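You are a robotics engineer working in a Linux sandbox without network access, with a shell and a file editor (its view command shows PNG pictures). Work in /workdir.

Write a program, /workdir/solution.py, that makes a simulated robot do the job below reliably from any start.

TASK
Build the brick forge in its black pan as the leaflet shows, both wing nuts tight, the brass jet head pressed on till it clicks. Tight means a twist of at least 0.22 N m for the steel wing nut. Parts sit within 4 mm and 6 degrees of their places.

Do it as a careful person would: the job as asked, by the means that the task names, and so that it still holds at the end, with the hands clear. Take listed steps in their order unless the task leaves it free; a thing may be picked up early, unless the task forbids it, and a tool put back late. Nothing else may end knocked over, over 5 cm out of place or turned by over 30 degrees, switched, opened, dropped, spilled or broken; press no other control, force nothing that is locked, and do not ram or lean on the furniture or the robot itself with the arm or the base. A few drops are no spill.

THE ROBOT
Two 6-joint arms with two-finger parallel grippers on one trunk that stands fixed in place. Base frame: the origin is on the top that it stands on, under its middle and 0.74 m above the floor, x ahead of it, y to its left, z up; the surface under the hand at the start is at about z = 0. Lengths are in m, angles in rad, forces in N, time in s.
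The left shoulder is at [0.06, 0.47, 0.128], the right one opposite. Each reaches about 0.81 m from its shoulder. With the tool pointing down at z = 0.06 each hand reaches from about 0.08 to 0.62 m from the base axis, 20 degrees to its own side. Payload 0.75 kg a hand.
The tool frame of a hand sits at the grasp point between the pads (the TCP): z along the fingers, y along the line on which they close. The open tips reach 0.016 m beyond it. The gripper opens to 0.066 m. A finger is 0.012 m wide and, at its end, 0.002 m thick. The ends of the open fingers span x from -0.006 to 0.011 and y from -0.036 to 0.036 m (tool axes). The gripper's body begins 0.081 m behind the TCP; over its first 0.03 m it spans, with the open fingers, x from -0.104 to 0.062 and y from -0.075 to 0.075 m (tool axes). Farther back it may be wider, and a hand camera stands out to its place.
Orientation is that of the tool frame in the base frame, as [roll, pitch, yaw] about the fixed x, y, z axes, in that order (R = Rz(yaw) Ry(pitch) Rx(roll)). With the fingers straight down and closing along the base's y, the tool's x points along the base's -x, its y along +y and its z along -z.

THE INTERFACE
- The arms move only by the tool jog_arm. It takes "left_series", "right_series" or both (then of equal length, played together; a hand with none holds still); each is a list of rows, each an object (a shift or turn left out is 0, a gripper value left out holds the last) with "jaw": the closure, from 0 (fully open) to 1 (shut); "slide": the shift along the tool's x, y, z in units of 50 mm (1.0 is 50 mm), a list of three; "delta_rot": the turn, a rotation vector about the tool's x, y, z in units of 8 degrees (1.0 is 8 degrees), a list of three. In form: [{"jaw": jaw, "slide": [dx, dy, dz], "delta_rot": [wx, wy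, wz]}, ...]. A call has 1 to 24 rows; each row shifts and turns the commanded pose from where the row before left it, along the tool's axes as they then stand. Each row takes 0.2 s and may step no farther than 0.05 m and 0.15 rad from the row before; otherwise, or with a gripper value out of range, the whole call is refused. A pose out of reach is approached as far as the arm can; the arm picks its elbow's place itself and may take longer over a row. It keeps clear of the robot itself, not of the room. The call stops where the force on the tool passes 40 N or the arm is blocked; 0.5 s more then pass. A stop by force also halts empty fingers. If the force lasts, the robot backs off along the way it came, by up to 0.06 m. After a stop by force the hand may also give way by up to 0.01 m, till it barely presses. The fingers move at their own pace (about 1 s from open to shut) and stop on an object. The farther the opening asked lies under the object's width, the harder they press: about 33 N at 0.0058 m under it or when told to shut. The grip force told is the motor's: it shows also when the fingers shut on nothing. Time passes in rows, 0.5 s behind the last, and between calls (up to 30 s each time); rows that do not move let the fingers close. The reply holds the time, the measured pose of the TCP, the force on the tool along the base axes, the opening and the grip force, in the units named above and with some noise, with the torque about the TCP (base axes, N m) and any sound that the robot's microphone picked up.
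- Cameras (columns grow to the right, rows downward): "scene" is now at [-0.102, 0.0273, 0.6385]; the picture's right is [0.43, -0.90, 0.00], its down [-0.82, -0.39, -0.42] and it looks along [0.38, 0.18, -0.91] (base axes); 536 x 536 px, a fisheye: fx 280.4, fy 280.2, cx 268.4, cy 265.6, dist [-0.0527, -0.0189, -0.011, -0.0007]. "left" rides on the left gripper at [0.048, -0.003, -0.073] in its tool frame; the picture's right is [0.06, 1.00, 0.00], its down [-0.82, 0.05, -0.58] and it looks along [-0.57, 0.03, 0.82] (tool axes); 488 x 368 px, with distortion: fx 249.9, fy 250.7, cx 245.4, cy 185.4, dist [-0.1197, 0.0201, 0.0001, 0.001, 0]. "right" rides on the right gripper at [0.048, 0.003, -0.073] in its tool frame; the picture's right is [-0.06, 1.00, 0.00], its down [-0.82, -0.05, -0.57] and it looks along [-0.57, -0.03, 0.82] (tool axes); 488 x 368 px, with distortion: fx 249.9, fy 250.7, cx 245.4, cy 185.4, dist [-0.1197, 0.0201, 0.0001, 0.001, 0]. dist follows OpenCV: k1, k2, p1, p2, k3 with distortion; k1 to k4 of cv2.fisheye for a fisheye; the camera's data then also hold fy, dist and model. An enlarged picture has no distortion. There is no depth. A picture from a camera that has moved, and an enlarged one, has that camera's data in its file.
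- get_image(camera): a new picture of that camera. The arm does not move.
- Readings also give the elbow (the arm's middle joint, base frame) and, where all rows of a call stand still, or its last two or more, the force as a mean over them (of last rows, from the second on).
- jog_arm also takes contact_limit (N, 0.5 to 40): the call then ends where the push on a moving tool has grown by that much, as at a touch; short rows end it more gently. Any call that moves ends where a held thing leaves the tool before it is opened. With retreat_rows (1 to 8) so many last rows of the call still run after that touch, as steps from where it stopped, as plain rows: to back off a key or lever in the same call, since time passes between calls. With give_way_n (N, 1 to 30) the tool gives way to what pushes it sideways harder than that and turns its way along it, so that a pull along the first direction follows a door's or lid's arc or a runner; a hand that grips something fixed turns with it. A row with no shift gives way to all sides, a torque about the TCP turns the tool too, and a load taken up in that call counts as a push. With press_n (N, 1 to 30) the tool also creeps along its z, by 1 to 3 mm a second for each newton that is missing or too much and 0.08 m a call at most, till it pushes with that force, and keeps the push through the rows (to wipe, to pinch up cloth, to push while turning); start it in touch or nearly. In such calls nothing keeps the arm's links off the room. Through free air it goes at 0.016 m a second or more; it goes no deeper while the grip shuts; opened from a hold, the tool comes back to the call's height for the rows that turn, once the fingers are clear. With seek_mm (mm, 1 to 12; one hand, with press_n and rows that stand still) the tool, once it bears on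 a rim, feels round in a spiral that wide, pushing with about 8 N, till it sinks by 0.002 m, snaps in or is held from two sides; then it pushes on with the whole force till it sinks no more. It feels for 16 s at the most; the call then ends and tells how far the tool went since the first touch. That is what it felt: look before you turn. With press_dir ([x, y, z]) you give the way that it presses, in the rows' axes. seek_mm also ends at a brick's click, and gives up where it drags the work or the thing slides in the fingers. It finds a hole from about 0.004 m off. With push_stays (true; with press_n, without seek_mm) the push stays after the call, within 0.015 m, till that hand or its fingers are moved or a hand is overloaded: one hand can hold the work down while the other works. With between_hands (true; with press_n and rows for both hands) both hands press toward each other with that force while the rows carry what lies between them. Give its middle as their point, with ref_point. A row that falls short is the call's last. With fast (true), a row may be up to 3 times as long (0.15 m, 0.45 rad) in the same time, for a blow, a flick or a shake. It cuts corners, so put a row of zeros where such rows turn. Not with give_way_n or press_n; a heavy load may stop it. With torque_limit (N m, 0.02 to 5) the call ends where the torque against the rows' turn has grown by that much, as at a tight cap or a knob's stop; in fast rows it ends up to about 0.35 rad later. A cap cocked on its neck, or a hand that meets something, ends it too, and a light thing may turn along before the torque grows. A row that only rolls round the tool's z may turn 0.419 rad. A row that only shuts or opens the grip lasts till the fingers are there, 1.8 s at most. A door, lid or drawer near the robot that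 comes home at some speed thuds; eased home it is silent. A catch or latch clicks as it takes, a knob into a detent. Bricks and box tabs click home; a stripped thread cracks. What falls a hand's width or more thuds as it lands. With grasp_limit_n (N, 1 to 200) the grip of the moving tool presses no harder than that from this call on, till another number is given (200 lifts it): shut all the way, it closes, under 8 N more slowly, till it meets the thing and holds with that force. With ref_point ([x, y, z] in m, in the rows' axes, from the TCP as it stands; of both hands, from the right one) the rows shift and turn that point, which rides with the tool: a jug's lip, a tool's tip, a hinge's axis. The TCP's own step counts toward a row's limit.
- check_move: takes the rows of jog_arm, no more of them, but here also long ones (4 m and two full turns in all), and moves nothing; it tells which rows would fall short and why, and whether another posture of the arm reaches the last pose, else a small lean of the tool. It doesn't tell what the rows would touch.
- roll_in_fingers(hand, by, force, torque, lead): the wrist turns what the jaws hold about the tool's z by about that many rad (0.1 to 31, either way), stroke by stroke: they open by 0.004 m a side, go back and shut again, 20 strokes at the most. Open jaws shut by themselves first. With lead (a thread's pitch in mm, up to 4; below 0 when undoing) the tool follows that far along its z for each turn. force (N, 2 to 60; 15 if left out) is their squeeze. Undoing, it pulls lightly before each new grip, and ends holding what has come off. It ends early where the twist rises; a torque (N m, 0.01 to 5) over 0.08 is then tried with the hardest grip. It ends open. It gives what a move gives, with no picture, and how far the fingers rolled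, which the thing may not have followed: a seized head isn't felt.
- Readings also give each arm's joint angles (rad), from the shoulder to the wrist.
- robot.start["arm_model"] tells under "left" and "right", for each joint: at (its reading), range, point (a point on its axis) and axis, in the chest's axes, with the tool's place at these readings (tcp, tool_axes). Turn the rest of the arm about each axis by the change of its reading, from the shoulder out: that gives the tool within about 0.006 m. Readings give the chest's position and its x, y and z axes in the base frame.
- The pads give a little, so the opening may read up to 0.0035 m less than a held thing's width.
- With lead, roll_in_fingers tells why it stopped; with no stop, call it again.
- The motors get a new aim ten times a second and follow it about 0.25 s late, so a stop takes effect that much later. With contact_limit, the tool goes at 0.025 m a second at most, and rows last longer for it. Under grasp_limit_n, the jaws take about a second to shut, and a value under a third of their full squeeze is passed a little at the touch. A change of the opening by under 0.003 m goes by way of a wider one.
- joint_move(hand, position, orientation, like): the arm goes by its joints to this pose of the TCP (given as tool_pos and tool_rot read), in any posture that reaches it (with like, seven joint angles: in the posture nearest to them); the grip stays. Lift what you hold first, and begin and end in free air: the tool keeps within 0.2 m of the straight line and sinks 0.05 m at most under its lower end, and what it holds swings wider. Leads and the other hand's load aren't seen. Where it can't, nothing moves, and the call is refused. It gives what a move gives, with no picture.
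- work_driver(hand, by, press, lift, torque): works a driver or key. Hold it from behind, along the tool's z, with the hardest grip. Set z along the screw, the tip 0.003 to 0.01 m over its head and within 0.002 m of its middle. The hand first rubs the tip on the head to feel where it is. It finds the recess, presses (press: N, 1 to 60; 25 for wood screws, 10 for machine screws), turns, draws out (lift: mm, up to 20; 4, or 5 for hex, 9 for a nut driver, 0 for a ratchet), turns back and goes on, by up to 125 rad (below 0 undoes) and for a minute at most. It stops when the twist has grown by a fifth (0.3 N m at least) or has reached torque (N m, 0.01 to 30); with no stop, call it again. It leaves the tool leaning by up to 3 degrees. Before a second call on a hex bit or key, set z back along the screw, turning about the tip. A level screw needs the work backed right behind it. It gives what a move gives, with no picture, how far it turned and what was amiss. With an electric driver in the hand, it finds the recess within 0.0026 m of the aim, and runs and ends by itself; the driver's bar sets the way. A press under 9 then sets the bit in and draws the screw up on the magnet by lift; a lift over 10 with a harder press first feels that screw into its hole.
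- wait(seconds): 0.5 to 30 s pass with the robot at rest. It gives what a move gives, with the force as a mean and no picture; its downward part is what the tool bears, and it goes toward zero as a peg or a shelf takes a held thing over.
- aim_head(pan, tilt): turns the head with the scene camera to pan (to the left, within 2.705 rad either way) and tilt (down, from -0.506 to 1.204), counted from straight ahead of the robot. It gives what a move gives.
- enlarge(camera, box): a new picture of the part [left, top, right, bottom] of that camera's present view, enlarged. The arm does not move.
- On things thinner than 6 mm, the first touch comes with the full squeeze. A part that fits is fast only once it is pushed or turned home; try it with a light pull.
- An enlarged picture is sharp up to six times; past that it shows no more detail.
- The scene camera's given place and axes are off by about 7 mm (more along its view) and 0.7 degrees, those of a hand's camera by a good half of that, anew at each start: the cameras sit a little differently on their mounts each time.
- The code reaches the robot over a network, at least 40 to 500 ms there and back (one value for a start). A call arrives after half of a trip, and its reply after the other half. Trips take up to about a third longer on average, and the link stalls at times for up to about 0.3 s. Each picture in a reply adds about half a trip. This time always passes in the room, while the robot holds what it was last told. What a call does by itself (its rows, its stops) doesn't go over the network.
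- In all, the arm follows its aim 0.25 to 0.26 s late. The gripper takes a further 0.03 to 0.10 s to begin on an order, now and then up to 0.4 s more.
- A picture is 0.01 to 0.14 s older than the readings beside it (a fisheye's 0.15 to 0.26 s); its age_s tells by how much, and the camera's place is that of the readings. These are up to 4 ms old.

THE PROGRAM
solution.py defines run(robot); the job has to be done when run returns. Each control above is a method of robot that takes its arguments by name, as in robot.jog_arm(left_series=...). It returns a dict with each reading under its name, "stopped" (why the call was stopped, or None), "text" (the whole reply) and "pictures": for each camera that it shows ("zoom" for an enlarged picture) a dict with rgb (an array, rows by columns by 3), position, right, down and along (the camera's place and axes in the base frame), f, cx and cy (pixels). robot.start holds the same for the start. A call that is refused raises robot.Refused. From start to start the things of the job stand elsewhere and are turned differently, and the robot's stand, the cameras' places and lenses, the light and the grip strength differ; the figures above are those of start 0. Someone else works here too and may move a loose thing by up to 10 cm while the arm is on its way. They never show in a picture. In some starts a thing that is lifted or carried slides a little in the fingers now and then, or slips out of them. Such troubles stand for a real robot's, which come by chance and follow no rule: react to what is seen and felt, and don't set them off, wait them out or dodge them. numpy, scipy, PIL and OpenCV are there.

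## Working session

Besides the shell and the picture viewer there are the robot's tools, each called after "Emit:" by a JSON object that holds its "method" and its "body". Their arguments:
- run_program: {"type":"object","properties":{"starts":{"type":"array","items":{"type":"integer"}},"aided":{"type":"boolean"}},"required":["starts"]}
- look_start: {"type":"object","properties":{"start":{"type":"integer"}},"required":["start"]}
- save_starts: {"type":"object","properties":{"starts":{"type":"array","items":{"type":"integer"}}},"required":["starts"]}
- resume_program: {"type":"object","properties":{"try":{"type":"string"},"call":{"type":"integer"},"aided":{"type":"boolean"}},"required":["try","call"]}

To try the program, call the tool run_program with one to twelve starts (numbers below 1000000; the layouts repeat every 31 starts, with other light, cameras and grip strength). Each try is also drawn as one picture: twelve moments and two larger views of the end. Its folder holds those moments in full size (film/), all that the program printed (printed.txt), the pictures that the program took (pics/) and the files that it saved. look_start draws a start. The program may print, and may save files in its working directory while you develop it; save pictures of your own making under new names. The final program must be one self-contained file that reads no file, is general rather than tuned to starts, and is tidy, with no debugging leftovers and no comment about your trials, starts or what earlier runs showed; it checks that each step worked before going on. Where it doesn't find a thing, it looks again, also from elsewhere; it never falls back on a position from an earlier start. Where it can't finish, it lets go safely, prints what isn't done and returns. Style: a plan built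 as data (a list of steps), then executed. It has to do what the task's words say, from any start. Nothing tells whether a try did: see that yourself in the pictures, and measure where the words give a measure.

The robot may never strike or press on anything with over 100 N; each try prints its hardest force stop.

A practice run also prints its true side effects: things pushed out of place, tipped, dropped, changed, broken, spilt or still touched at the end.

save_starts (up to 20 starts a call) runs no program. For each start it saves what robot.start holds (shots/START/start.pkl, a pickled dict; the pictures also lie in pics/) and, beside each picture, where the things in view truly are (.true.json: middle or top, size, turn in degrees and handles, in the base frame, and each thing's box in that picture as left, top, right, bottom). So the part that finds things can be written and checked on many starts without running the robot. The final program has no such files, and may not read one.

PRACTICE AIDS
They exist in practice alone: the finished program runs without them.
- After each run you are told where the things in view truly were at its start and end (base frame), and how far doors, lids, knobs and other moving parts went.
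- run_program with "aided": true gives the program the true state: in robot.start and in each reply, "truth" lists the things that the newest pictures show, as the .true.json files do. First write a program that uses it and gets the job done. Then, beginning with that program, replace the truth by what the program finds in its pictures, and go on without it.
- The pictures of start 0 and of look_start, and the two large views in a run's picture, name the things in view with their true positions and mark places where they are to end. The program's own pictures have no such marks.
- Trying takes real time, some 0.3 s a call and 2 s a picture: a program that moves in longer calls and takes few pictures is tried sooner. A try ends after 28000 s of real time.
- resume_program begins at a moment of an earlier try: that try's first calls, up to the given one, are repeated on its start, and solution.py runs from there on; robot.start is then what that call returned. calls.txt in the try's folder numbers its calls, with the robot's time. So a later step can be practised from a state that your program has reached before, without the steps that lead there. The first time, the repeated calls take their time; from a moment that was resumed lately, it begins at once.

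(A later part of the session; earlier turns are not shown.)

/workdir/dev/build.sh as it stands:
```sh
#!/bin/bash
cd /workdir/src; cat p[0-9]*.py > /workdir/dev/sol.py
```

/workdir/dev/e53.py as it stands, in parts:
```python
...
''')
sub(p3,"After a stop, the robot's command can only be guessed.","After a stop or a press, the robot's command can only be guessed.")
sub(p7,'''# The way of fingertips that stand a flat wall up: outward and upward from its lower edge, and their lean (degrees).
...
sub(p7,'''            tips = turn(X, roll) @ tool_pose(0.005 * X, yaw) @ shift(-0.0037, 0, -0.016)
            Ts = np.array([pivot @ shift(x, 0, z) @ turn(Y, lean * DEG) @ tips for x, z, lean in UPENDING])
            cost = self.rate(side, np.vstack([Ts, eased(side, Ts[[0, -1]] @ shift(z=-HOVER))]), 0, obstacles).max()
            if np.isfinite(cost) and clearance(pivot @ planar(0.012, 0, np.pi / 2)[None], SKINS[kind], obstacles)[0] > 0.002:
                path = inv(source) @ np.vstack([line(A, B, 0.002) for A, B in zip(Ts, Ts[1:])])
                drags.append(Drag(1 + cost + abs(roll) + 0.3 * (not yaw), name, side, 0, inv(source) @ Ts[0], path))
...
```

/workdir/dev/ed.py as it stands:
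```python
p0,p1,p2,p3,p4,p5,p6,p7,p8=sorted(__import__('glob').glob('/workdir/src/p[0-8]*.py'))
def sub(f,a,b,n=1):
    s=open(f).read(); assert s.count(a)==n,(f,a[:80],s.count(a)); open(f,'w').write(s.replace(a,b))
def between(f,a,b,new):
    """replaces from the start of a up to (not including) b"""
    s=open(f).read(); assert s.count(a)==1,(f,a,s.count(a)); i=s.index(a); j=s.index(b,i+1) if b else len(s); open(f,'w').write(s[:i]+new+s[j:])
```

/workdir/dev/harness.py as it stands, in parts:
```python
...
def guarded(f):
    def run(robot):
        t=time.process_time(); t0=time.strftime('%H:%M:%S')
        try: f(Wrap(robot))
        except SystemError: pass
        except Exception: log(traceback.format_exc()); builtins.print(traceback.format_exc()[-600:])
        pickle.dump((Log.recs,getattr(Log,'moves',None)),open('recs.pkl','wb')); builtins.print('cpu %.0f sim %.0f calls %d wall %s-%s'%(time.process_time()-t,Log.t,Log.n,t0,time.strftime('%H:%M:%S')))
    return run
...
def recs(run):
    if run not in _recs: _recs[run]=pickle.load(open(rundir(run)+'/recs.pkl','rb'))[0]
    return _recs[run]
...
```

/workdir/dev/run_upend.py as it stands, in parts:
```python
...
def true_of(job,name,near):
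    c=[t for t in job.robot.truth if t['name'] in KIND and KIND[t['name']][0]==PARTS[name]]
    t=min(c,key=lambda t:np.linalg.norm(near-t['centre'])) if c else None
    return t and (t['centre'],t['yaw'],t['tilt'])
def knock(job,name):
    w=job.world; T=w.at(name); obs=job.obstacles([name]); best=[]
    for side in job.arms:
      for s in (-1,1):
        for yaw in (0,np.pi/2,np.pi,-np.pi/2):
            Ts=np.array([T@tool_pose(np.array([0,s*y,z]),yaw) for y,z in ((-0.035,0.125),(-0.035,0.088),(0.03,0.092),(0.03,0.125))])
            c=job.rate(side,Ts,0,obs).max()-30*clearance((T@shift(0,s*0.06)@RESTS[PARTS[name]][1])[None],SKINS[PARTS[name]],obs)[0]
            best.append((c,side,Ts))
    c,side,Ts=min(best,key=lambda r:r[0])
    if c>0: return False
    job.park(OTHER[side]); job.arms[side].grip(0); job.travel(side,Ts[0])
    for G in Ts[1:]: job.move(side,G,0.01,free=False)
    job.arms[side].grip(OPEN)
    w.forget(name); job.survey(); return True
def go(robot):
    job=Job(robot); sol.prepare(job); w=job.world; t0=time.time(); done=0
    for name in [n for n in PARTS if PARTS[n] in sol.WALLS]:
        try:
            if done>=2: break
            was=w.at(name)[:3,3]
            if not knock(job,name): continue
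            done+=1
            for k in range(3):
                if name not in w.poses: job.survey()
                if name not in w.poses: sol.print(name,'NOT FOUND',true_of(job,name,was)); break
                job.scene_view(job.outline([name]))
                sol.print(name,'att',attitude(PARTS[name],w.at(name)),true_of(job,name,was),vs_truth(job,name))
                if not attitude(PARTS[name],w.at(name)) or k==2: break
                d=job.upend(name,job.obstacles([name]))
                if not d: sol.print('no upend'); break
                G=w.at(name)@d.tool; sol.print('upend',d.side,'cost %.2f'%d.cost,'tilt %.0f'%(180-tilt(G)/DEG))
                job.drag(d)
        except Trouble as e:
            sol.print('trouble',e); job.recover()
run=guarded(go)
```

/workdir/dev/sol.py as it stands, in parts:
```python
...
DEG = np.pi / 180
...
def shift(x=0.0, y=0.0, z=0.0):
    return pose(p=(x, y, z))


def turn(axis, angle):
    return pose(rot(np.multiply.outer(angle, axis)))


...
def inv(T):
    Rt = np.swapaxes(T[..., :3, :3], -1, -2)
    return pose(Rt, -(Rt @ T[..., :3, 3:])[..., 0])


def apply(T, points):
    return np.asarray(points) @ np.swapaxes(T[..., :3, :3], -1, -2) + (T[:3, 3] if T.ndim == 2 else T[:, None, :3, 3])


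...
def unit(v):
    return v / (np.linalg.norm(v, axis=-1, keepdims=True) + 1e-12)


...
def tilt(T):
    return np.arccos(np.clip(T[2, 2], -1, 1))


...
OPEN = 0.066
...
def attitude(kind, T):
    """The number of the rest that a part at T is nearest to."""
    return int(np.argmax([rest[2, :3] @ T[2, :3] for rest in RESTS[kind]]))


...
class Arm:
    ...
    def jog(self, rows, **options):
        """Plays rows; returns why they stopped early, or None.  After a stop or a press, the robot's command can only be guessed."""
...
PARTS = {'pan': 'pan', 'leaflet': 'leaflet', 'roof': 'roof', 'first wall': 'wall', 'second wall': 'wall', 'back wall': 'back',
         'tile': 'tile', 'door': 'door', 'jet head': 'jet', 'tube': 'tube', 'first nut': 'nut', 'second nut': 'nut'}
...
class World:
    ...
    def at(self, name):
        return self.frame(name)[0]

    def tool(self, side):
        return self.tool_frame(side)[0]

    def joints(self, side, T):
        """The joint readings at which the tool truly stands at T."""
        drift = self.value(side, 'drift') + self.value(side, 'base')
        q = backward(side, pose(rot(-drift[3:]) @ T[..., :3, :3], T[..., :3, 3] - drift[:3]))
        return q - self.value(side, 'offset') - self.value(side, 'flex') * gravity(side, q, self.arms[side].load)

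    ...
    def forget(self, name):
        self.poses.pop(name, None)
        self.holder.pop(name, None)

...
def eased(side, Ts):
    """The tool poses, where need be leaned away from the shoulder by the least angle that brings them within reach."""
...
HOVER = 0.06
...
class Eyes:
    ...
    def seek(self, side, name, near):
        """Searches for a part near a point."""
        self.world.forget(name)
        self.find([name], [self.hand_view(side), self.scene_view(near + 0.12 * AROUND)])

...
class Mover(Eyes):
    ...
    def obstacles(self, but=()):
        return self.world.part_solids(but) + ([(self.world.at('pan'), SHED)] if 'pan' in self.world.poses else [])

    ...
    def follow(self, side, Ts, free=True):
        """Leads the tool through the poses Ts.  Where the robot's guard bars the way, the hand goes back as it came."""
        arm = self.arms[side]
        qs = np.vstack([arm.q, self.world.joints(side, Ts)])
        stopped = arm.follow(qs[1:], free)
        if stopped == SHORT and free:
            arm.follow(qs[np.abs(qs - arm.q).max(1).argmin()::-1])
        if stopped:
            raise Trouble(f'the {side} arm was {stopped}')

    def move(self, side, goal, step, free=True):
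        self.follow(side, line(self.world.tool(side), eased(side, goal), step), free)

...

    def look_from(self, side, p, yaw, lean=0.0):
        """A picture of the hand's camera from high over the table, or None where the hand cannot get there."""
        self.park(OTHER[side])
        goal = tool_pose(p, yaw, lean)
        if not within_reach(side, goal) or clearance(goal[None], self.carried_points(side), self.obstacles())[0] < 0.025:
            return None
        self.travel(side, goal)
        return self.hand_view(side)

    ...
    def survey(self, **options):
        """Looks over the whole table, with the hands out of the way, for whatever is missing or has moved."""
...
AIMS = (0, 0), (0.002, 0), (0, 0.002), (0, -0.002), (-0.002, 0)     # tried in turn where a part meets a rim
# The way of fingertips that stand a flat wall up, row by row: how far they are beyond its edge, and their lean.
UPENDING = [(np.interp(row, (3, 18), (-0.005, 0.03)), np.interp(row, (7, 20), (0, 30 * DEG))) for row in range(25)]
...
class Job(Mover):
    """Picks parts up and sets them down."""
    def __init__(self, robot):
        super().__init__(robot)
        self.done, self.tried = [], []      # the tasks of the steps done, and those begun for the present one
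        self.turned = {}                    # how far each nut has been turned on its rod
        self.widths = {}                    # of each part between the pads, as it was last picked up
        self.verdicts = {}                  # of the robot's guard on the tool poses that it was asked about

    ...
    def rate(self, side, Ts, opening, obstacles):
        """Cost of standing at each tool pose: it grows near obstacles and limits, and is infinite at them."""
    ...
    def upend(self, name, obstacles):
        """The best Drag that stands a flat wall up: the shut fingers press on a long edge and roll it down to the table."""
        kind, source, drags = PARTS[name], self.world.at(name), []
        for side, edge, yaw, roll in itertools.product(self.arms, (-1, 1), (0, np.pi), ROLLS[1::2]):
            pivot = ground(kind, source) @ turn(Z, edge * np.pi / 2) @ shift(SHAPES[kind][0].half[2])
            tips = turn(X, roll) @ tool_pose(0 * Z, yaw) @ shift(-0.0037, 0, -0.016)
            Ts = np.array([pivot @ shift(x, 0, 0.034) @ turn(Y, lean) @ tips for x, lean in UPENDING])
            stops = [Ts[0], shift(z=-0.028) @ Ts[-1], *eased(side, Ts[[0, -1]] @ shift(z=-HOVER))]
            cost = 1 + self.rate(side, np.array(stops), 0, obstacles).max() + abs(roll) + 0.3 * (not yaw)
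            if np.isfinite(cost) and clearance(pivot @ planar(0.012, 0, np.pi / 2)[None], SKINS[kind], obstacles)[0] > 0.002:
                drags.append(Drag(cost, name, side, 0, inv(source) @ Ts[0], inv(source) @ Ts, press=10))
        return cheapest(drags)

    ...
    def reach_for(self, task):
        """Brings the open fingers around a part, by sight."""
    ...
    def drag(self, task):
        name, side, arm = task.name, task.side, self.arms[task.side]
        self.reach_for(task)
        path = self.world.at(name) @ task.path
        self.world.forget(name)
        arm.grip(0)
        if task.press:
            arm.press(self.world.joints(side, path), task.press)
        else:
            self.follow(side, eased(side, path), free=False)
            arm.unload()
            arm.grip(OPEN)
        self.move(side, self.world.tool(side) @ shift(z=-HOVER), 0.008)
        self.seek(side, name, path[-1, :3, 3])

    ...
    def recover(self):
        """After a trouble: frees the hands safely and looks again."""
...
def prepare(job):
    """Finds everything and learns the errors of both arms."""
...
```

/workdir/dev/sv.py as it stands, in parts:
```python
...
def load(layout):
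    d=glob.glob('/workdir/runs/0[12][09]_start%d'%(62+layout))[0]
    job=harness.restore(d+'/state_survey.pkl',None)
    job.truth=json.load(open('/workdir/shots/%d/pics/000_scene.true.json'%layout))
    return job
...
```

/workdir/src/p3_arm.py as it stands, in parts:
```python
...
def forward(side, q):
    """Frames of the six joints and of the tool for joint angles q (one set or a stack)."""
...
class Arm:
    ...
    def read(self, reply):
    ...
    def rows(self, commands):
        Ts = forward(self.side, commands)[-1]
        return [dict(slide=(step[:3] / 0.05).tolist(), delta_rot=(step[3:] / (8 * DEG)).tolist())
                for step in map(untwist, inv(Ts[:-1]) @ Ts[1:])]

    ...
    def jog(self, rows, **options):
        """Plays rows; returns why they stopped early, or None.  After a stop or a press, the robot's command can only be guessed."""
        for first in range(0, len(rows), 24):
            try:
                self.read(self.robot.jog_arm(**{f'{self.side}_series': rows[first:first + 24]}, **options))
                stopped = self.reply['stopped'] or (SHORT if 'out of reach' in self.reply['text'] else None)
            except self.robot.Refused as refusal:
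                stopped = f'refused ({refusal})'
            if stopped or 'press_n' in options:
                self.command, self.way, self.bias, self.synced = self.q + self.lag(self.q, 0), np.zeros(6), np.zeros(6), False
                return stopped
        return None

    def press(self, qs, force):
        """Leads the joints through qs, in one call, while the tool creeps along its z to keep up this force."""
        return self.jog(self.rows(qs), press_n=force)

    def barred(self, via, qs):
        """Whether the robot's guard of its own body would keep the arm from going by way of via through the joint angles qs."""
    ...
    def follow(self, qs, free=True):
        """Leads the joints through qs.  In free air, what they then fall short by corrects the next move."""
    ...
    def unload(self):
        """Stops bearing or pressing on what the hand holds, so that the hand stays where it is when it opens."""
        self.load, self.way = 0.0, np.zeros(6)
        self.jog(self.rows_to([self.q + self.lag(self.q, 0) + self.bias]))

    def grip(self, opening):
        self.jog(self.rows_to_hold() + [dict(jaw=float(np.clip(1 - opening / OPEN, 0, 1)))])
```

```bash
cd /workdir/dev && cat > e54.py <<'EOF'
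from ed import *
sub(p3,"            if stopped or 'press_n' in options:\n","            if stopped:\n")
sub(p3,'''
    def press(self, qs, force):
        """Leads the joints through qs, in one call, while the tool creeps along its z to keep up this force."""
        return self.jog(self.rows(qs), press_n=force)
''','')
sub(p3,"After a stop or a press, the robot's","After a stop, the robot's")
between(p7,"# The way of fingertips that stand a flat wall up","SWUNG = ",'''# The way of fingertips that stand a flat wall up, row by row: outward and upward from its lower edge, and their lean (degrees).
UPENDING = (-0.002, 0.033, 0), (0.008, 0.033, 7), (0.019, 0.029, 14), (0.028, 0.015, 21), (0.028, 0.01, 28)
''')
sub(p7,'''            Ts = np.array([pivot @ shift(x, 0, 0.034) @ turn(Y, lean) @ tips for x, lean in UPENDING])
            stops = [Ts[0], shift(z=-0.028) @ Ts[-1], *eased(side, Ts[[0, -1]] @ shift(z=-HOVER))]
            cost = 1 + self.rate(side, np.array(stops), 0, obstacles).max() + abs(roll) + 0.3 * (not yaw)
''','''            Ts = np.array([pivot @ shift(x, 0, z) @ turn(Y, lean * DEG) @ tips for x, z, lean in UPENDING])
            stops = np.vstack([Ts, eased(side, Ts[[0, -1]] @ shift(z=-HOVER))])
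            cost = 1 + self.rate(side, stops, 0, obstacles).max() + abs(roll) + 0.3 * (not yaw)
''')
sub(p7,"inv(source) @ Ts, press=10))","inv(source) @ Ts[1:], press=13))")
sub(p7,'''        if task.press:
            arm.press(self.world.joints(side, path), task.press)
        else:
            self.follow(side, eased(side, path), free=False)
            arm.unload()
            arm.grip(OPEN)
''','''        sunk = self.bear_down(side, task.press) if task.press else np.eye(4)
        self.follow(side, eased(side, sunk @ path), free=False)
        arm.unload()
        arm.grip(task.opening)
''')
sub(p7,'''    def look_from(self, side, p''','''    def bear_down(self, side, force):
        """Presses the hand on what lies just under it; returns the shift of its aim that this force takes."""
        start = self.world.tool(side)
        for depth in np.arange(0.002, 0.016, 0.0015):
            self.follow(side, (shift(z=-depth) @ start)[None], free=False)
            if self.arms[side].force[2] > force:
                break
        return shift(z=-depth)

    def look_from(self, side, p''')
EOF
python e54.py && cd .. && bash dev/build.sh && python - <<'EOF'
s=open('/workdir/dev/run_upend.py').read()
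i=s.index('def go(robot)')
s=s[:i].replace("w.forget(name); job.survey(); return True","job.move(side,w.tool(side)@shift(z=-0.03),0.01); job.seek(side,name,T[:3,3]); return True")+'''def go(robot):
    job=Job(robot); sol.prepare(job); w=job.world; t0=time.time(); n=0; base=sol.UPENDING
    for name in [n for n in PARTS if PARTS[n] in sol.WALLS]*2:
        try:
            for k in range(2):
                if n>=4 or time.time()-t0>300: return
                if name not in w.poses: job.survey()
                if name not in w.poses: break
                if not attitude(PARTS[name],w.at(name)) and not knock(job,name): break
                if name not in w.poses: job.survey()
                if name not in w.poses: break
                dx=(0.0015,-0.002)[k]; sol.UPENDING=[(x+dx,z,l) for x,z,l in base]
                was=w.at(name)[:3,3]; d=job.upend(name,job.obstacles([name]))
                if not d: sol.print('no upend'); break
                G=w.at(name)@d.tool; n+=1
                job.drag(d); sol.print(name,'dx',dx,'cost %.2f'%d.cost,'tilt %.0f'%(180-tilt(G)/DEG),'->',true_of(job,name,was))
        except Trouble as e:
            sol.print('trouble',e); job.recover()
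run=guarded(go)
'''
open('/workdir/dev/run_upend.py','w').write(s)
EOF
cp dev/run_upend.py solution.py
```

```text
(no output)
```

Emit:
{"method": "run_program", "body": {"starts": [322,325,326,327,329,332], "aided": true}}

```text
start 322: the program ran to its end; ended at 297 s after 159 calls; force stops 1, the hardest at 40 N; side effects: none; picture: runs/055_start322/film.png
truly, at the start (base frame, m): orange hearth tile middle [0.401, 0.181, 0.013], turned -13.0 degrees; back wall brick middle [0.272, 0.212, 0.043], turned -174.0 degrees; long wall brick middle [0.096, 0.246, 0.043], turned -55.0 degrees; long wall brick middle [0.233, 0.462, 0.043], turned -160.0 degrees; orange door brick middle [0.181, -0.113, 0.028], turned -31.0 degrees; forge roof middle [0.376, -0.197, 0.031], turned -4.0 degrees; burner tube middle [0.196, -0.23, 0.058], turned 42.0 degrees; steel wing nut middle [0.151, 0.092, 0.013], turned -102.0 degrees; steel wing nut middle [0.382, 0.437, 0.013], turned -8.0 degrees; brass jet head middle [0.404, -0.366, 0.027], turned -167.0 degrees; leaflet middle [0.62, -0.286, 0.133], turned -93.0 degrees
truly, at the end (base frame, m): orange hearth tile middle [0.401, 0.181, 0.013], turned -13.0 degrees; back wall brick middle [0.274, 0.225, 0.043], turned 174.0 degrees; long wall brick middle [0.113, 0.208, 0.016], turned -44.0 degrees; long wall brick middle [0.233, 0.462, 0.043], turned -160.0 degrees; orange door brick middle [0.181, -0.113, 0.028], turned -31.0 degrees; forge roof middle [0.376, -0.197, 0.031], turned -4.0 degrees; burner tube middle [0.196, -0.23, 0.058], turned 42.0 degrees; steel wing nut middle [0.151, 0.092, 0.013], turned -102.0 degrees; steel wing nut middle [0.382, 0.437, 0.013], turned -8.0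 degrees; brass jet head middle [0.404, -0.366, 0.027], turned -167.0 degrees
[67] back wall dx 0.0015 cost 1.29 tilt 0 -> ([0.27, 0.217, 0.043], -178.0, 0)
[98] back wall dx -0.002 cost 1.24 tilt 0 -> ([0.268, 0.226, 0.043], 173.0, 0)
[129] first wall dx 0.0015 cost 1.17 tilt 10 -> ([0.118, 0.207, 0.016], -113.0, 90)
[144] trouble the left arm was stopped in row 5 (left hand): the force on the tool passed its limit at 40 N (the readings are from after the stop); the commanded pose is now the measured one
cpu 52 sim 291 calls 159 wall 17:26:38-17:33:31

start 325: the program ran to its end; ended at 296 s after 177 calls; force stops 1, the hardest at 46 N; side effects: none; picture: runs/055_start325/film.png
truly, at the start (base frame, m): orange hearth tile middle [0.138, 0.095, 0.013], turned 78.0 degrees; back wall brick middle [0.395, 0.298, 0.043], turned 10.0 degrees; long wall brick middle [0.222, 0.279, 0.043], turned -144.0 degrees; long wall brick middle [0.526, 0.289, 0.043], turned -14.0 degrees; orange door brick middle [0.17, -0.199, 0.028], turned 177.0 degrees; forge roof middle [0.38, -0.138, 0.031], turned 0.0 degrees; burner tube middle [0.392, -0.351, 0.058], turned 80.0 degrees; steel wing nut middle [0.525, 0.142, 0.013], turned -40.0 degrees; steel wing nut middle [0.361, 0.417, 0.013], turned -151.0 degrees; brass jet head middle [0.148, -0.263, 0.027], turned -30.0 degrees; leaflet middle [0.621, -0.215, 0.133], turned -89.0 degrees
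truly, at the end (base frame, m): orange hearth tile middle [0.138, 0.095, 0.013], turned 78.0 degrees; back wall brick middle [0.406, 0.247, 0.016], turned 9.0 degrees; long wall brick middle [0.215, 0.274, 0.043], turned -150.0 degrees; long wall brick middle [0.582, 0.275, 0.016], turned 166.0 degrees; orange door brick middle [0.17, -0.199, 0.028], turned 177.0 degrees; forge roof middle [0.38, -0.138, 0.031], turned 0.0 degrees; burner tube middle [0.392, -0.351, 0.058], turned 80.0 degrees; steel wing nut middle [0.525, 0.142, 0.013], turned -40.0 degrees; steel wing nut middle [0.361, 0.417, 0.013], turned -151.0 degrees; brass jet head middle [0.148, -0.263, 0.027], turned -30.0 degrees
[68] first wall dx 0.0015 cost 1.00 tilt 0 -> ([0.22, 0.279, 0.043], -144.0, 0)
[99] first wall dx -0.002 cost 1.00 tilt 0 -> ([0.215, 0.274, 0.043], -150.0, 0)
[111] no upend
[146] back wall dx 0.0015 cost 1.00 tilt 0 -> ([0.404, 0.249, 0.016], 10.0, 90)
[163] trouble the left arm was stopped in row 4 (left hand): the force on the tool passed its limit at 46 N (the readings are from after the stop); the commanded pose is now the measured one
cpu 89 sim 294 calls 177 wall 17:26:55-17:34:40

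start 326: the program ran to its end; ended at 265 s after 135 calls; force stops 0; side effects: none; picture: runs/055_start326/film.png
truly, at the start (base frame, m): orange hearth tile middle [0.355, 0.293, 0.013], turned -93.0 degrees; back wall brick middle [0.546, 0.198, 0.043], turned 12.0 degrees; long wall brick middle [0.165, 0.071, 0.043], turned -130.0 degrees; long wall brick middle [0.06, 0.211, 0.043], turned -89.0 degrees; orange door brick middle [0.172, -0.266, 0.028], turned 61.0 degrees; forge roof middle [0.374, -0.256, 0.031], turned -168.0 degrees; burner tube middle [0.428, -0.408, 0.058], turned -164.0 degrees; steel wing nut middle [0.256, 0.381, 0.013], turned -172.0 degrees; steel wing nut middle [0.282, 0.155, 0.013], turned 103.0 degrees; brass jet head middle [0.159, -0.341, 0.027], turned 132.0 degrees; leaflet middle [0.611, -0.331, 0.133], turned -90.0 degrees
truly, at the end (base frame, m): orange hearth tile middle [0.355, 0.293, 0.013], turned -93.0 degrees; back wall brick middle [0.546, 0.198, 0.043], turned 12.0 degrees; long wall brick middle [0.165, 0.071, 0.043], turned -130.0 degrees; long wall brick middle [0.061, 0.234, 0.043], turned -78.0 degrees; orange door brick middle [0.172, -0.266, 0.028], turned 61.0 degrees; forge roof middle [0.374, -0.256, 0.031], turned -168.0 degrees; burner tube middle [0.428, -0.408, 0.058], turned -164.0 degrees; steel wing nut middle [0.256, 0.381, 0.013], turned -172.0 degrees; steel wing nut middle [0.282, 0.155, 0.013], turned 103.0 degrees; brass jet head middle [0.159, -0.341, 0.027], turned 132.0 degrees; leaflet middle [0.611, -0.331, 0.133], turned -90.0 degrees
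[63] first wall dx 0.0015 cost 1.77 tilt 20 -> ([0.058, 0.267, 0.016], 93.0, 90)
[82] first wall dx -0.002 cost 1.75 tilt 20 -> ([0.054, 0.271, 0.016], -82.0, 90)
[100] first wall dx 0.0015 cost 1.64 tilt 10 -> ([0.061, 0.223, 0.043], -85.0, 0)
[135] first wall dx -0.002 cost 1.65 tilt 10 -> ([0.061, 0.234, 0.043], -78.0, 0)
cpu 92 sim 264 calls 135 wall 17:26:38-17:33:54

start 327: the program ran to its end; ended at 249 s after 157 calls; force stops 0; side effects: none; picture: runs/055_start327/film.png
truly, at the start (base frame, m): orange hearth tile middle [0.554, 0.235, 0.013], turned 163.0 degrees; back wall brick middle [0.567, 0.053, 0.043], turned 167.0 degrees; long wall brick middle [0.086, 0.176, 0.043], turned -58.0 degrees; long wall brick middle [0.276, 0.281, 0.043], turned -123.0 degrees; orange door brick middle [0.123, -0.317, 0.028], turned 105.0 degrees; forge roof middle [0.391, -0.239, 0.031], turned 172.0 degrees; burner tube middle [0.303, -0.406, 0.058], turned -44.0 degrees; steel wing nut middle [0.206, 0.139, 0.013], turned -124.0 degrees; steel wing nut middle [0.216, 0.406, 0.013], turned -115.0 degrees; brass jet head middle [0.177, -0.099, 0.027], turned -152.0 degrees; leaflet middle [0.629, -0.224, 0.133], turned -89.0 degrees
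truly, at the end (base frame, m): orange hearth tile middle [0.554, 0.235, 0.013], turned 163.0 degrees; back wall brick middle [0.567, 0.053, 0.043], turned 167.0 degrees; long wall brick middle [0.054, 0.226, 0.016], turned 121.0 degrees; long wall brick middle [0.338, 0.365, 0.043], turned 56.0 degrees; orange door brick middle [0.123, -0.317, 0.028], turned 105.0 degrees; forge roof middle [0.391, -0.239, 0.031], turned 172.0 degrees; burner tube middle [0.303, -0.406, 0.058], turned -44.0 degrees; steel wing nut middle [0.206, 0.139, 0.013], turned -124.0 degrees; steel wing nut middle [0.216, 0.406, 0.013], turned -115.0 degrees; brass jet head middle [0.177, -0.099, 0.027], turned -152.0 degrees
[68] first wall dx 0.0015 cost 1.00 tilt 0 -> ([0.278, 0.287, 0.043], -128.0, 0)
[101] first wall dx -0.002 cost 1.00 tilt 0 -> ([0.338, 0.365, 0.043], 56.0, 180)
[136] second wall dx 0.0015 cost 1.17 tilt 10 -> ([0.057, 0.223, 0.016], -63.0, 90)
[157] second wall dx -0.002 cost 1.17 tilt 10 -> ([0.054, 0.226, 0.016], 121.0, 90)
cpu 68 sim 249 calls 157 wall 17:26:38-17:33:14

start 329: the program ran to its end; ended at 277 s after 143 calls; force stops 0; side effects: none; picture: runs/055_start329/film.png
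truly, at the start (base frame, m): orange hearth tile middle [0.365, 0.152, 0.013], turned 79.0 degrees; back wall brick middle [0.32, 0.431, 0.043], turned -7.0 degrees; long wall brick middle [0.27, 0.303, 0.043], turned -102.0 degrees; long wall brick middle [0.527, 0.231, 0.043], turned 45.0 degrees; orange door brick middle [0.192, -0.064, 0.028], turned -145.0 degrees; forge roof middle [0.4, -0.285, 0.031], turned -90.0 degrees; burner tube middle [0.318, -0.43, 0.058], turned 178.0 degrees; steel wing nut middle [0.161, 0.084, 0.013], turned 112.0 degrees; steel wing nut middle [0.037, 0.186, 0.013], turned -135.0 degrees; brass jet head middle [0.202, -0.219, 0.027], turned 84.0 degrees; leaflet middle [0.619, -0.234, 0.133], turned -93.0 degrees
truly, at the end (base frame, m): orange hearth tile middle [0.365, 0.152, 0.013], turned 79.0 degrees; back wall brick middle [0.32, 0.431, 0.043], turned -7.0 degrees; long wall brick middle [0.274, 0.319, 0.043], turned -113.0 degrees; long wall brick middle [0.565, 0.27, 0.016], turned 45.0 degrees; orange door brick middle [0.192, -0.064, 0.028], turned -145.0 degrees; forge roof middle [0.4, -0.285, 0.031], turned -90.0 degrees; burner tube middle [0.318, -0.43, 0.058], turned 178.0 degrees; steel wing nut middle [0.161, 0.084, 0.013], turned 112.0 degrees; steel wing nut middle [0.037, 0.186, 0.013], turned -135.0 degrees; brass jet head middle [0.202, -0.219, 0.027], turned 84.0 degrees
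[64] trouble the first wall is not where it should be
[109] second wall dx 0.0015 cost 1.03 tilt 0 -> ([0.272, 0.307, 0.043], -105.0, 0)
[143] second wall dx -0.002 cost 1.00 tilt 0 -> ([0.274, 0.319, 0.043], -113.0, 0)
cpu 90 sim 277 calls 143 wall 17:26:37-17:34:07

start 332: the program ran to its end; ended at 238 s after 140 calls; force stops 0; side effects: none; picture: runs/055_start332/film.png
truly, at the start (base frame, m): orange hearth tile middle [0.364, 0.184, 0.013], turned 91.0 degrees; back wall brick middle [0.614, 0.153, 0.043], turned -138.0 degrees; long wall brick middle [0.209, 0.105, 0.043], turned -18.0 degrees; long wall brick middle [0.308, 0.33, 0.043], turned 8.0 degrees; orange door brick middle [0.168, -0.12, 0.028], turned -40.0 degrees; forge roof middle [0.375, -0.257, 0.031], turned 178.0 degrees; burner tube middle [0.11, -0.193, 0.015], turned -58.0 degrees; steel wing nut middle [0.602, 0.378, 0.013], turned -1.0 degrees; steel wing nut middle [0.095, -0.027, 0.013], turned 12.0 degrees; brass jet head middle [0.345, -0.439, 0.027], turned 114.0 degrees; leaflet middle [0.601, -0.244, 0.133], turned -88.0 degrees
truly, at the end (base frame, m): orange hearth tile middle [0.364, 0.184, 0.013], turned 91.0 degrees; back wall brick middle [0.614, 0.153, 0.043], turned -138.0 degrees; long wall brick middle [0.153, 0.122, 0.016], turned -24.0 degrees; long wall brick middle [0.358, 0.336, 0.016], turned -172.0 degrees; orange door brick middle [0.168, -0.12, 0.028], turned -40.0 degrees; forge roof middle [0.375, -0.257, 0.031], turned 178.0 degrees; burner tube middle [0.11, -0.193, 0.015], turned -58.0 degrees; steel wing nut middle [0.602, 0.378, 0.013], turned -1.0 degrees; steel wing nut middle [0.095, -0.027, 0.013], turned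 12.0 degrees; brass jet head middle [0.345, -0.439, 0.027], turned 114.0 degrees
[63] first wall dx 0.0015 cost 1.00 tilt 0 -> ([0.362, 0.337, 0.016], 9.0, 90)
[86] first wall dx -0.002 cost 1.00 tilt 0 -> ([0.358, 0.336, 0.016], -172.0, 90)
[119] second wall dx 0.0015 cost 1.00 tilt 0 -> ([0.155, 0.122, 0.016], -56.0, 90)
[140] second wall dx -0.002 cost 1.00 tilt 0 -> ([0.153, 0.122, 0.016], -24.0, 90)
cpu 72 sim 238 calls 140 wall 17:26:56-17:33:21
```

```bash
cd /workdir/dev && cat > an56.py <<'EOF'
from harness import *
np.set_printoptions(precision=4,suppress=True)
for d in sorted(glob.glob('/workdir/runs/%s*'%sys.argv[1])):
    R,M=pickle.load(open(d+'/recs.pkl','rb')); R={r[0]:r for r in R}
    for i,m in enumerate(M):
        if not m['free'] and m['rows']>=4 and M[i-1]['rows']==1 and not M[i-1]['free']:
            j=i-1
            while not M[j-1]['free']: j-=1
            s=m['side']; T0=forward(s,M[j]['q0'])[-1]; tip=lambda q: apply(forward(s,q)[-1],np.array([0.0037,0,0.016]))
            p0=tip(M[j]['q0']); u=unit((tip(m['aim'])-p0)*(1,1,0)); B=np.array([u,np.cross(Z,u),Z])
            f=lambda q:(B@(tip(q)-p0)*1e3).round(1).tolist()
            def tr(n):
                r=R[n]; t=min([t for t in r[3].get('truth') or [] if 'wall' in t['name']],key=lambda t:np.linalg.norm(p0-t['centre']),default=None)
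                return t and ((B@(t['centre']-p0)*1e3).round()[:2].tolist(),t['yaw'],t['tilt'])
            print(d[-3:],m['n'],'q',(M[j]['q0']).round(2).tolist(),'steps',i-j,'F',(B@R[M[i-1]['n']][3][s+'_contact_force']).round().tolist(),'pressed',f(M[i-1]['q']),'aim',f(m['aim']),'got',f(m['q']),'F',(B@R[m['n']][3][s+'_contact_force']).round().tolist(),'rows',len(R[m['n']][2][s+'_series']))
            print('        ',tr(M[i-1]['n']),tr(m['n']),tr(m['n']+3),R[m['n']][3].get('heard'))
EOF
python an56.py 055
```

```text
322 62 q [-0.87, 0.07, 2.13, 0.06, 0.96, -2.59] steps 4 F [-2.0, -1.0, 15.0] pressed [1.8, 1.0, -2.5] aim [30.5, 0.0, -26.6] got [30.1, -1.5, -26.9] F [-4.0, -2.0, 0.0] rows 4
         ([-40.0, -3.0], -174.0, 90) ([10.0, -8.0], -178.0, 1) ([9.0, -8.0], -178.0, 0) None
322 93 q [-0.85, 0.05, 2.16, 0.05, 0.95, -2.49] steps 2 F [-3.0, -1.0, 15.0] pressed [0.8, 0.4, -0.4] aim [32.5, -0.0, -21.6] got [30.2, -2.4, -21.9] F [-5.0, -1.0, 1.0] rows 4
         ([-34.0, 2.0], -178.0, 90) ([10.0, -6.0], 173.0, 0) ([9.0, -6.0], 173.0, 0) None
322 124 q [-1.56, -0.09, 2.35, 0.24, 1.03, -0.78] steps 2 F [4.0, -2.0, 16.0] pressed [-0.6, 0.5, -0.4] aim [28.2, 0.0, -22.9] got [29.5, 2.6, -23.2] F [-0.0, 1.0, 2.0] rows 5
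         ([-33.0, 15.0], -51.0, 90) ([-30.0, 15.0], -113.0, 90) ([-30.0, 15.0], -113.0, 90) None
322 144 q [-1.43, -0.16, 2.4, 0.07, 0.95, -0.54] steps 2 F [1.0, -1.0, 18.0] pressed [-0.9, 0.9, -0.8] aim [26.1, -0.0, -21.6] got [10.7, 3.0, -1.7] F [3.0, -2.0, 1.0] rows 5
         ([-32.0, 19.0], -49.0, 90) ([-26.0, 19.0], -56.0, 90) ([-27.0, 20.0], -44.0, 90) None
325 63 q [-0.94, -0.15, 2.39, 0.02, 0.9, 1.59] steps 2 F [0.0, 5.0, 17.0] pressed [-0.1, -0.1, -0.7] aim [30.0, 0.0, -29.0] got [32.3, 0.4, -29.1] F [-0.0, 2.0, 1.0] rows 4
         ([-42.0, 10.0], -149.0, 90) ([10.0, 1.0], -144.0, 0) ([10.0, 1.0], -144.0, 0) None
325 94 q [-0.96, -0.15, 2.39, 0.02, 0.9, 1.56] steps 2 F [1.0, 4.0, 16.0] pressed [0.6, -0.2, -1.0] aim [29.6, 0.0, -29.4] got [30.6, 0.4, -31.2] F [-1.0, 3.0, 1.0] rows 4
         ([-38.0, 10.0], -149.0, 90) ([7.0, -0.0], -150.0, 0) ([7.0, -0.0], -150.0, 0) None
325 141 q [-0.53, 0.24, 1.87, 0.06, 1.03, 0.85] steps 3 F [2.0, 2.0, 13.0] pressed [-0.1, 0.2, -1.9] aim [32.2, 0.0, -30.4] got [34.3, -1.9, -29.8] F [-0.0, -1.0, 2.0] rows 4
         ([-40.0, 7.0], 10.0, 90) ([-37.0, 7.0], 10.0, 90) ([-37.0, 7.0], 10.0, 90) None
325 163 q [-0.52, 0.24, 1.88, 0.04, 1.01, 0.87] steps 3 F [6.0, 5.0, 15.0] pressed [-0.3, -0.3, -1.7] aim [30.6, 0.0, -30.8] got [19.1, 1.2, -11.3] F [-0.0, 1.0, -3.0] rows 4
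         ([-38.0, 7.0], 10.0, 90) ([-40.0, 6.0], 9.0, 79) ([-40.0, 6.0], 9.0, 90) None
326 58 q [-1.88, -0.1, 2.38, 0.4, 1.01, 2.58] steps 1 F [-7.0, -1.0, 16.0] pressed [0.1, -0.1, -0.4] aim [30.4, -0.0, -25.5] got [29.3, 2.0, -26.2] F [-3.0, 1.0, 1.0] rows 4
         ([-45.0, 5.0], -89.0, 90) ([-47.0, 4.0], -87.0, 84) ([-46.0, 4.0], 93.0, 90) None
326 77 q [-1.87, -0.11, 2.39, 0.39, 1.02, 2.55] steps 3 F [-6.0, -1.0, 20.0] pressed [0.8, -0.6, -0.6] aim [29.4, -0.0, -28.6] got [29.0, -0.3, -27.5] F [-4.0, 1.0, -0.0] rows 4
         ([-43.0, 1.0], -86.0, 90) ([-47.0, -3.0], -82.0, 90) ([-47.0, -3.0], -82.0, 90) None
326 95 q [-1.73, -0.15, 2.4, 0.21, 0.95, 2.71] steps 1 F [-3.0, 1.0, 16.0] pressed [0.0, -0.1, -0.1] aim [29.0, -0.0, -25.2] got [28.3, 0.9, -24.6] F [-3.0, -0.0, -1.0] rows 4
         ([-46.0, 5.0], -83.0, 90) ([-3.0, 4.0], -85.0, 10) ([3.0, 3.0], -85.0, 0) None
326 130 q [-1.74, -0.2, 2.43, 0.21, 0.95, 2.76] steps 3 F [-6.0, -1.0, 24.0] pressed [0.0, -0.4, -1.9] aim [29.5, -0.0, -29.7] got [28.1, 2.5, -29.5] F [-3.0, 0.0, 0.0] rows 4
         ([-41.0, 2.0], -85.0, 90) ([3.0, 2.0], -77.0, 0) ([2.0, 2.0], -78.0, 0) None
327 63 q [-0.7, -0.04, 2.26, 0.07, 0.92, -1.65] steps 3 F [-1.0, -3.0, 14.0] pressed [0.7, 0.8, -0.8] aim [35.0, 0.0, -23.7] got [35.0, -1.1, -23.8] F [-1.0, -4.0, 2.0] rows 4
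         ([-40.0, 7.0], -119.0, 90) ([8.0, -5.0], -128.0, 0) ([7.0, -5.0], -128.0, 0) None
327 96 q [-0.42, -0.02, 2.24, 0.05, 0.91, 1.88] steps 3 F [0.0, 4.0, 17.0] pressed [-0.1, -0.4, -0.8] aim [27.8, -0.0, -32.5] got [28.1, 2.6, -33.0] F [-1.0, 3.0, 0.0] rows 4
         ([-38.0, 8.0], 48.0, 90) ([5.0, 1.0], 56.0, 180) ([5.0, 1.0], 56.0, 180) None
327 131 q [-1.82, -0.14, 2.39, 0.19, 1.03, -0.82] steps 2 F [1.0, -0.0, 14.0] pressed [-0.5, 1.5, -1.1] aim [34.4, 0.0, -22.8] got [35.6, 1.0, -22.4] F [1.0, 1.0, 3.0] rows 5
         ([-32.0, 7.0], 126.0, 90) ([-30.0, 7.0], -63.0, 90) ([-30.0, 7.0], -63.0, 90) None
327 152 q [-1.81, -0.14, 2.39, 0.2, 1.02, -0.82] steps 2 F [4.0, -2.0, 14.0] pressed [0.1, 0.3, -1.4] aim [34.1, 0.0, -22.8] got [35.8, 1.3, -22.2] F [0.0, 1.0, 2.0] rows 4
         ([-28.0, 7.0], 124.0, 90) ([-24.0, 6.0], 121.0, 90) ([-24.0, 6.0], 121.0, 90) None
329 104 q [-0.63, -0.1, 2.34, 0.03, 0.94, -1.95] steps 2 F [-4.0, -3.0, 14.0] pressed [-0.0, 0.1, -0.5] aim [27.5, -0.0, -21.9] got [28.1, -2.3, -21.1] F [-2.0, -3.0, -0.0] rows 4
         ([-38.0, 10.0], -100.0, 90) ([1.0, 2.0], -104.0, 15) ([11.0, 0.0], -105.0, 0) None
329 138 q [-0.59, -0.1, 2.34, 0.03, 0.93, -1.87] steps 2 F [-3.0, -4.0, 20.0] pressed [0.3, 0.5, -0.1] aim [26.2, -0.0, -21.4] got [25.7, -1.8, -20.9] F [-3.0, -2.0, -1.0] rows 4
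         ([-35.0, 6.0], -99.0, 90) ([7.0, -2.0], -113.0, 2) ([7.0, -2.0], -113.0, 0) None
332 58 q [-0.48, -0.0, 2.21, 0.02, 0.92, -0.51] steps 3 F [4.0, -5.0, 19.0] pressed [-0.2, 0.5, -1.3] aim [36.3, 0.0, -25.4] got [36.0, 1.5, -24.7] F [0.0, 0.0, 2.0] rows 4
         ([-40.0, 6.0], 13.0, 90) ([-37.0, 6.0], 9.0, 90) ([-37.0, 6.0], 9.0, 90) None
332 81 q [-0.49, 0.0, 2.2, 0.02, 0.93, -0.53] steps 3 F [3.0, -3.0, 15.0] pressed [-0.2, 0.4, -1.2] aim [35.5, -0.0, -25.6] got [35.7, 1.5, -25.0] F [0.0, 1.0, 2.0] rows 5
         ([-37.0, 5.0], 14.0, 90) ([-33.0, 5.0], -172.0, 90) ([-33.0, 5.0], -172.0, 90) None
332 114 q [-1.41, 0.13, 2.03, 0.01, 0.98, -1.0] steps 2 F [1.0, -2.0, 14.0] pressed [0.2, 0.1, -1.5] aim [35.6, 0.0, -24.2] got [36.4, 0.7, -24.3] F [-0.0, -0.0, 2.0] rows 4
         ([-42.0, -1.0], 167.0, 90) ([-40.0, -1.0], -56.0, 90) ([-40.0, -1.0], -56.0, 90) None
332 135 q [-1.41, 0.13, 2.03, 0.01, 0.97, -0.99] steps 3 F [2.0, -3.0, 15.0] pressed [0.3, -0.3, -1.2] aim [35.8, -0.0, -25.4] got [36.5, 0.7, -25.4] F [-1.0, 2.0, 1.0] rows 4
         ([-39.0, -2.0], 169.0, 90) ([-37.0, -1.0], -24.0, 90) ([-37.0, -1.0], -24.0, 90) None
```

```bash
cd /workdir/dev && cat > e55.py <<'EOF'
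from ed import *
between(p7,"# The way of fingertips that stand a flat wall up","SWUNG = ",'''# Fingertips that stand a flat wall up go from and to these places beyond its edge, tried in turn.  Row by row, they
# have then gone this share of the way and have this height and lean (degrees).
STROKES = (-0.002, 0.023), (-0.005, 0.025), (-0.004, 0.018), (0, 0.029)
UPENDING = (0, 0.033, 0), (0.36, 0.033, 0), (0.73, 0.029, 7), (1, 0.016, 14), (1, 0.012, 21)
''')
sub(p7,'''        kind, source, drags = PARTS[name], self.world.at(name), []
        for side, edge, yaw, roll''','''        kind, source, stroke, drags = PARTS[name], self.world.at(name), STROKES[self.drags % len(STROKES)], []
        for side, edge, yaw, roll''')
sub(p7,'''            Ts = np.array([pivot @ shift(x, 0, z) @ turn(Y, lean * DEG) @ tips for x, z, lean in UPENDING])
''','''            Ts = np.array([pivot @ shift(np.interp(u, (0, 1), stroke), 0, z) @ turn(Y, lean * DEG) @ tips for u, z, lean in UPENDING])
''')
sub(p7,"press=13))","press=16))")
sub(p7,'''        self.reach_for(task)
        path = ''','''        self.reach_for(task)
        self.drags += 1
        path = ''')
sub(p7,'''        self.verdicts = {} ''','''        self.drags = 0                      # how many have been made
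        self.verdicts = {} ''')
EOF
python e55.py && cd .. && bash dev/build.sh && python - <<'EOF'
s=open('/workdir/dev/run_upend.py').read()
i=s.index('def go(robot)')
s=s[:i]+'''def go(robot):
    job=Job(robot); sol.prepare(job); w=job.world; t0=time.time()
    for name in [n for n in PARTS if PARTS[n] in sol.WALLS][::-1]:
        try:
            if time.time()-t0>240 or name not in w.poses or not knock(job,name): continue
            job.drags=0
            for k in range(4):
                if time.time()-t0>330: return
                if name not in w.poses: job.survey()
                if name not in w.poses or not attitude(PARTS[name],w.at(name)): break
                was=w.at(name)[:3,3]; d=job.upend(name,job.obstacles([name]))
                if not d: sol.print('no upend'); break
                G=w.at(name)@d.tool
                try: job.drag(d); sol.print(name,'k',job.drags,'cost %.2f'%d.cost,'tilt %.0f'%(180-tilt(G)/DEG),'->',true_of(job,name,was))
                except Trouble as e: sol.print('trouble',str(e)[:100]); job.recover()
        except Trouble as e:
            sol.print('trouble',e); job.recover()
run=guarded(go)
'''
open('/workdir/dev/run_upend.py','w').write(s)
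EOF
cp dev/run_upend.py solution.py
```

```text
(no output)
```

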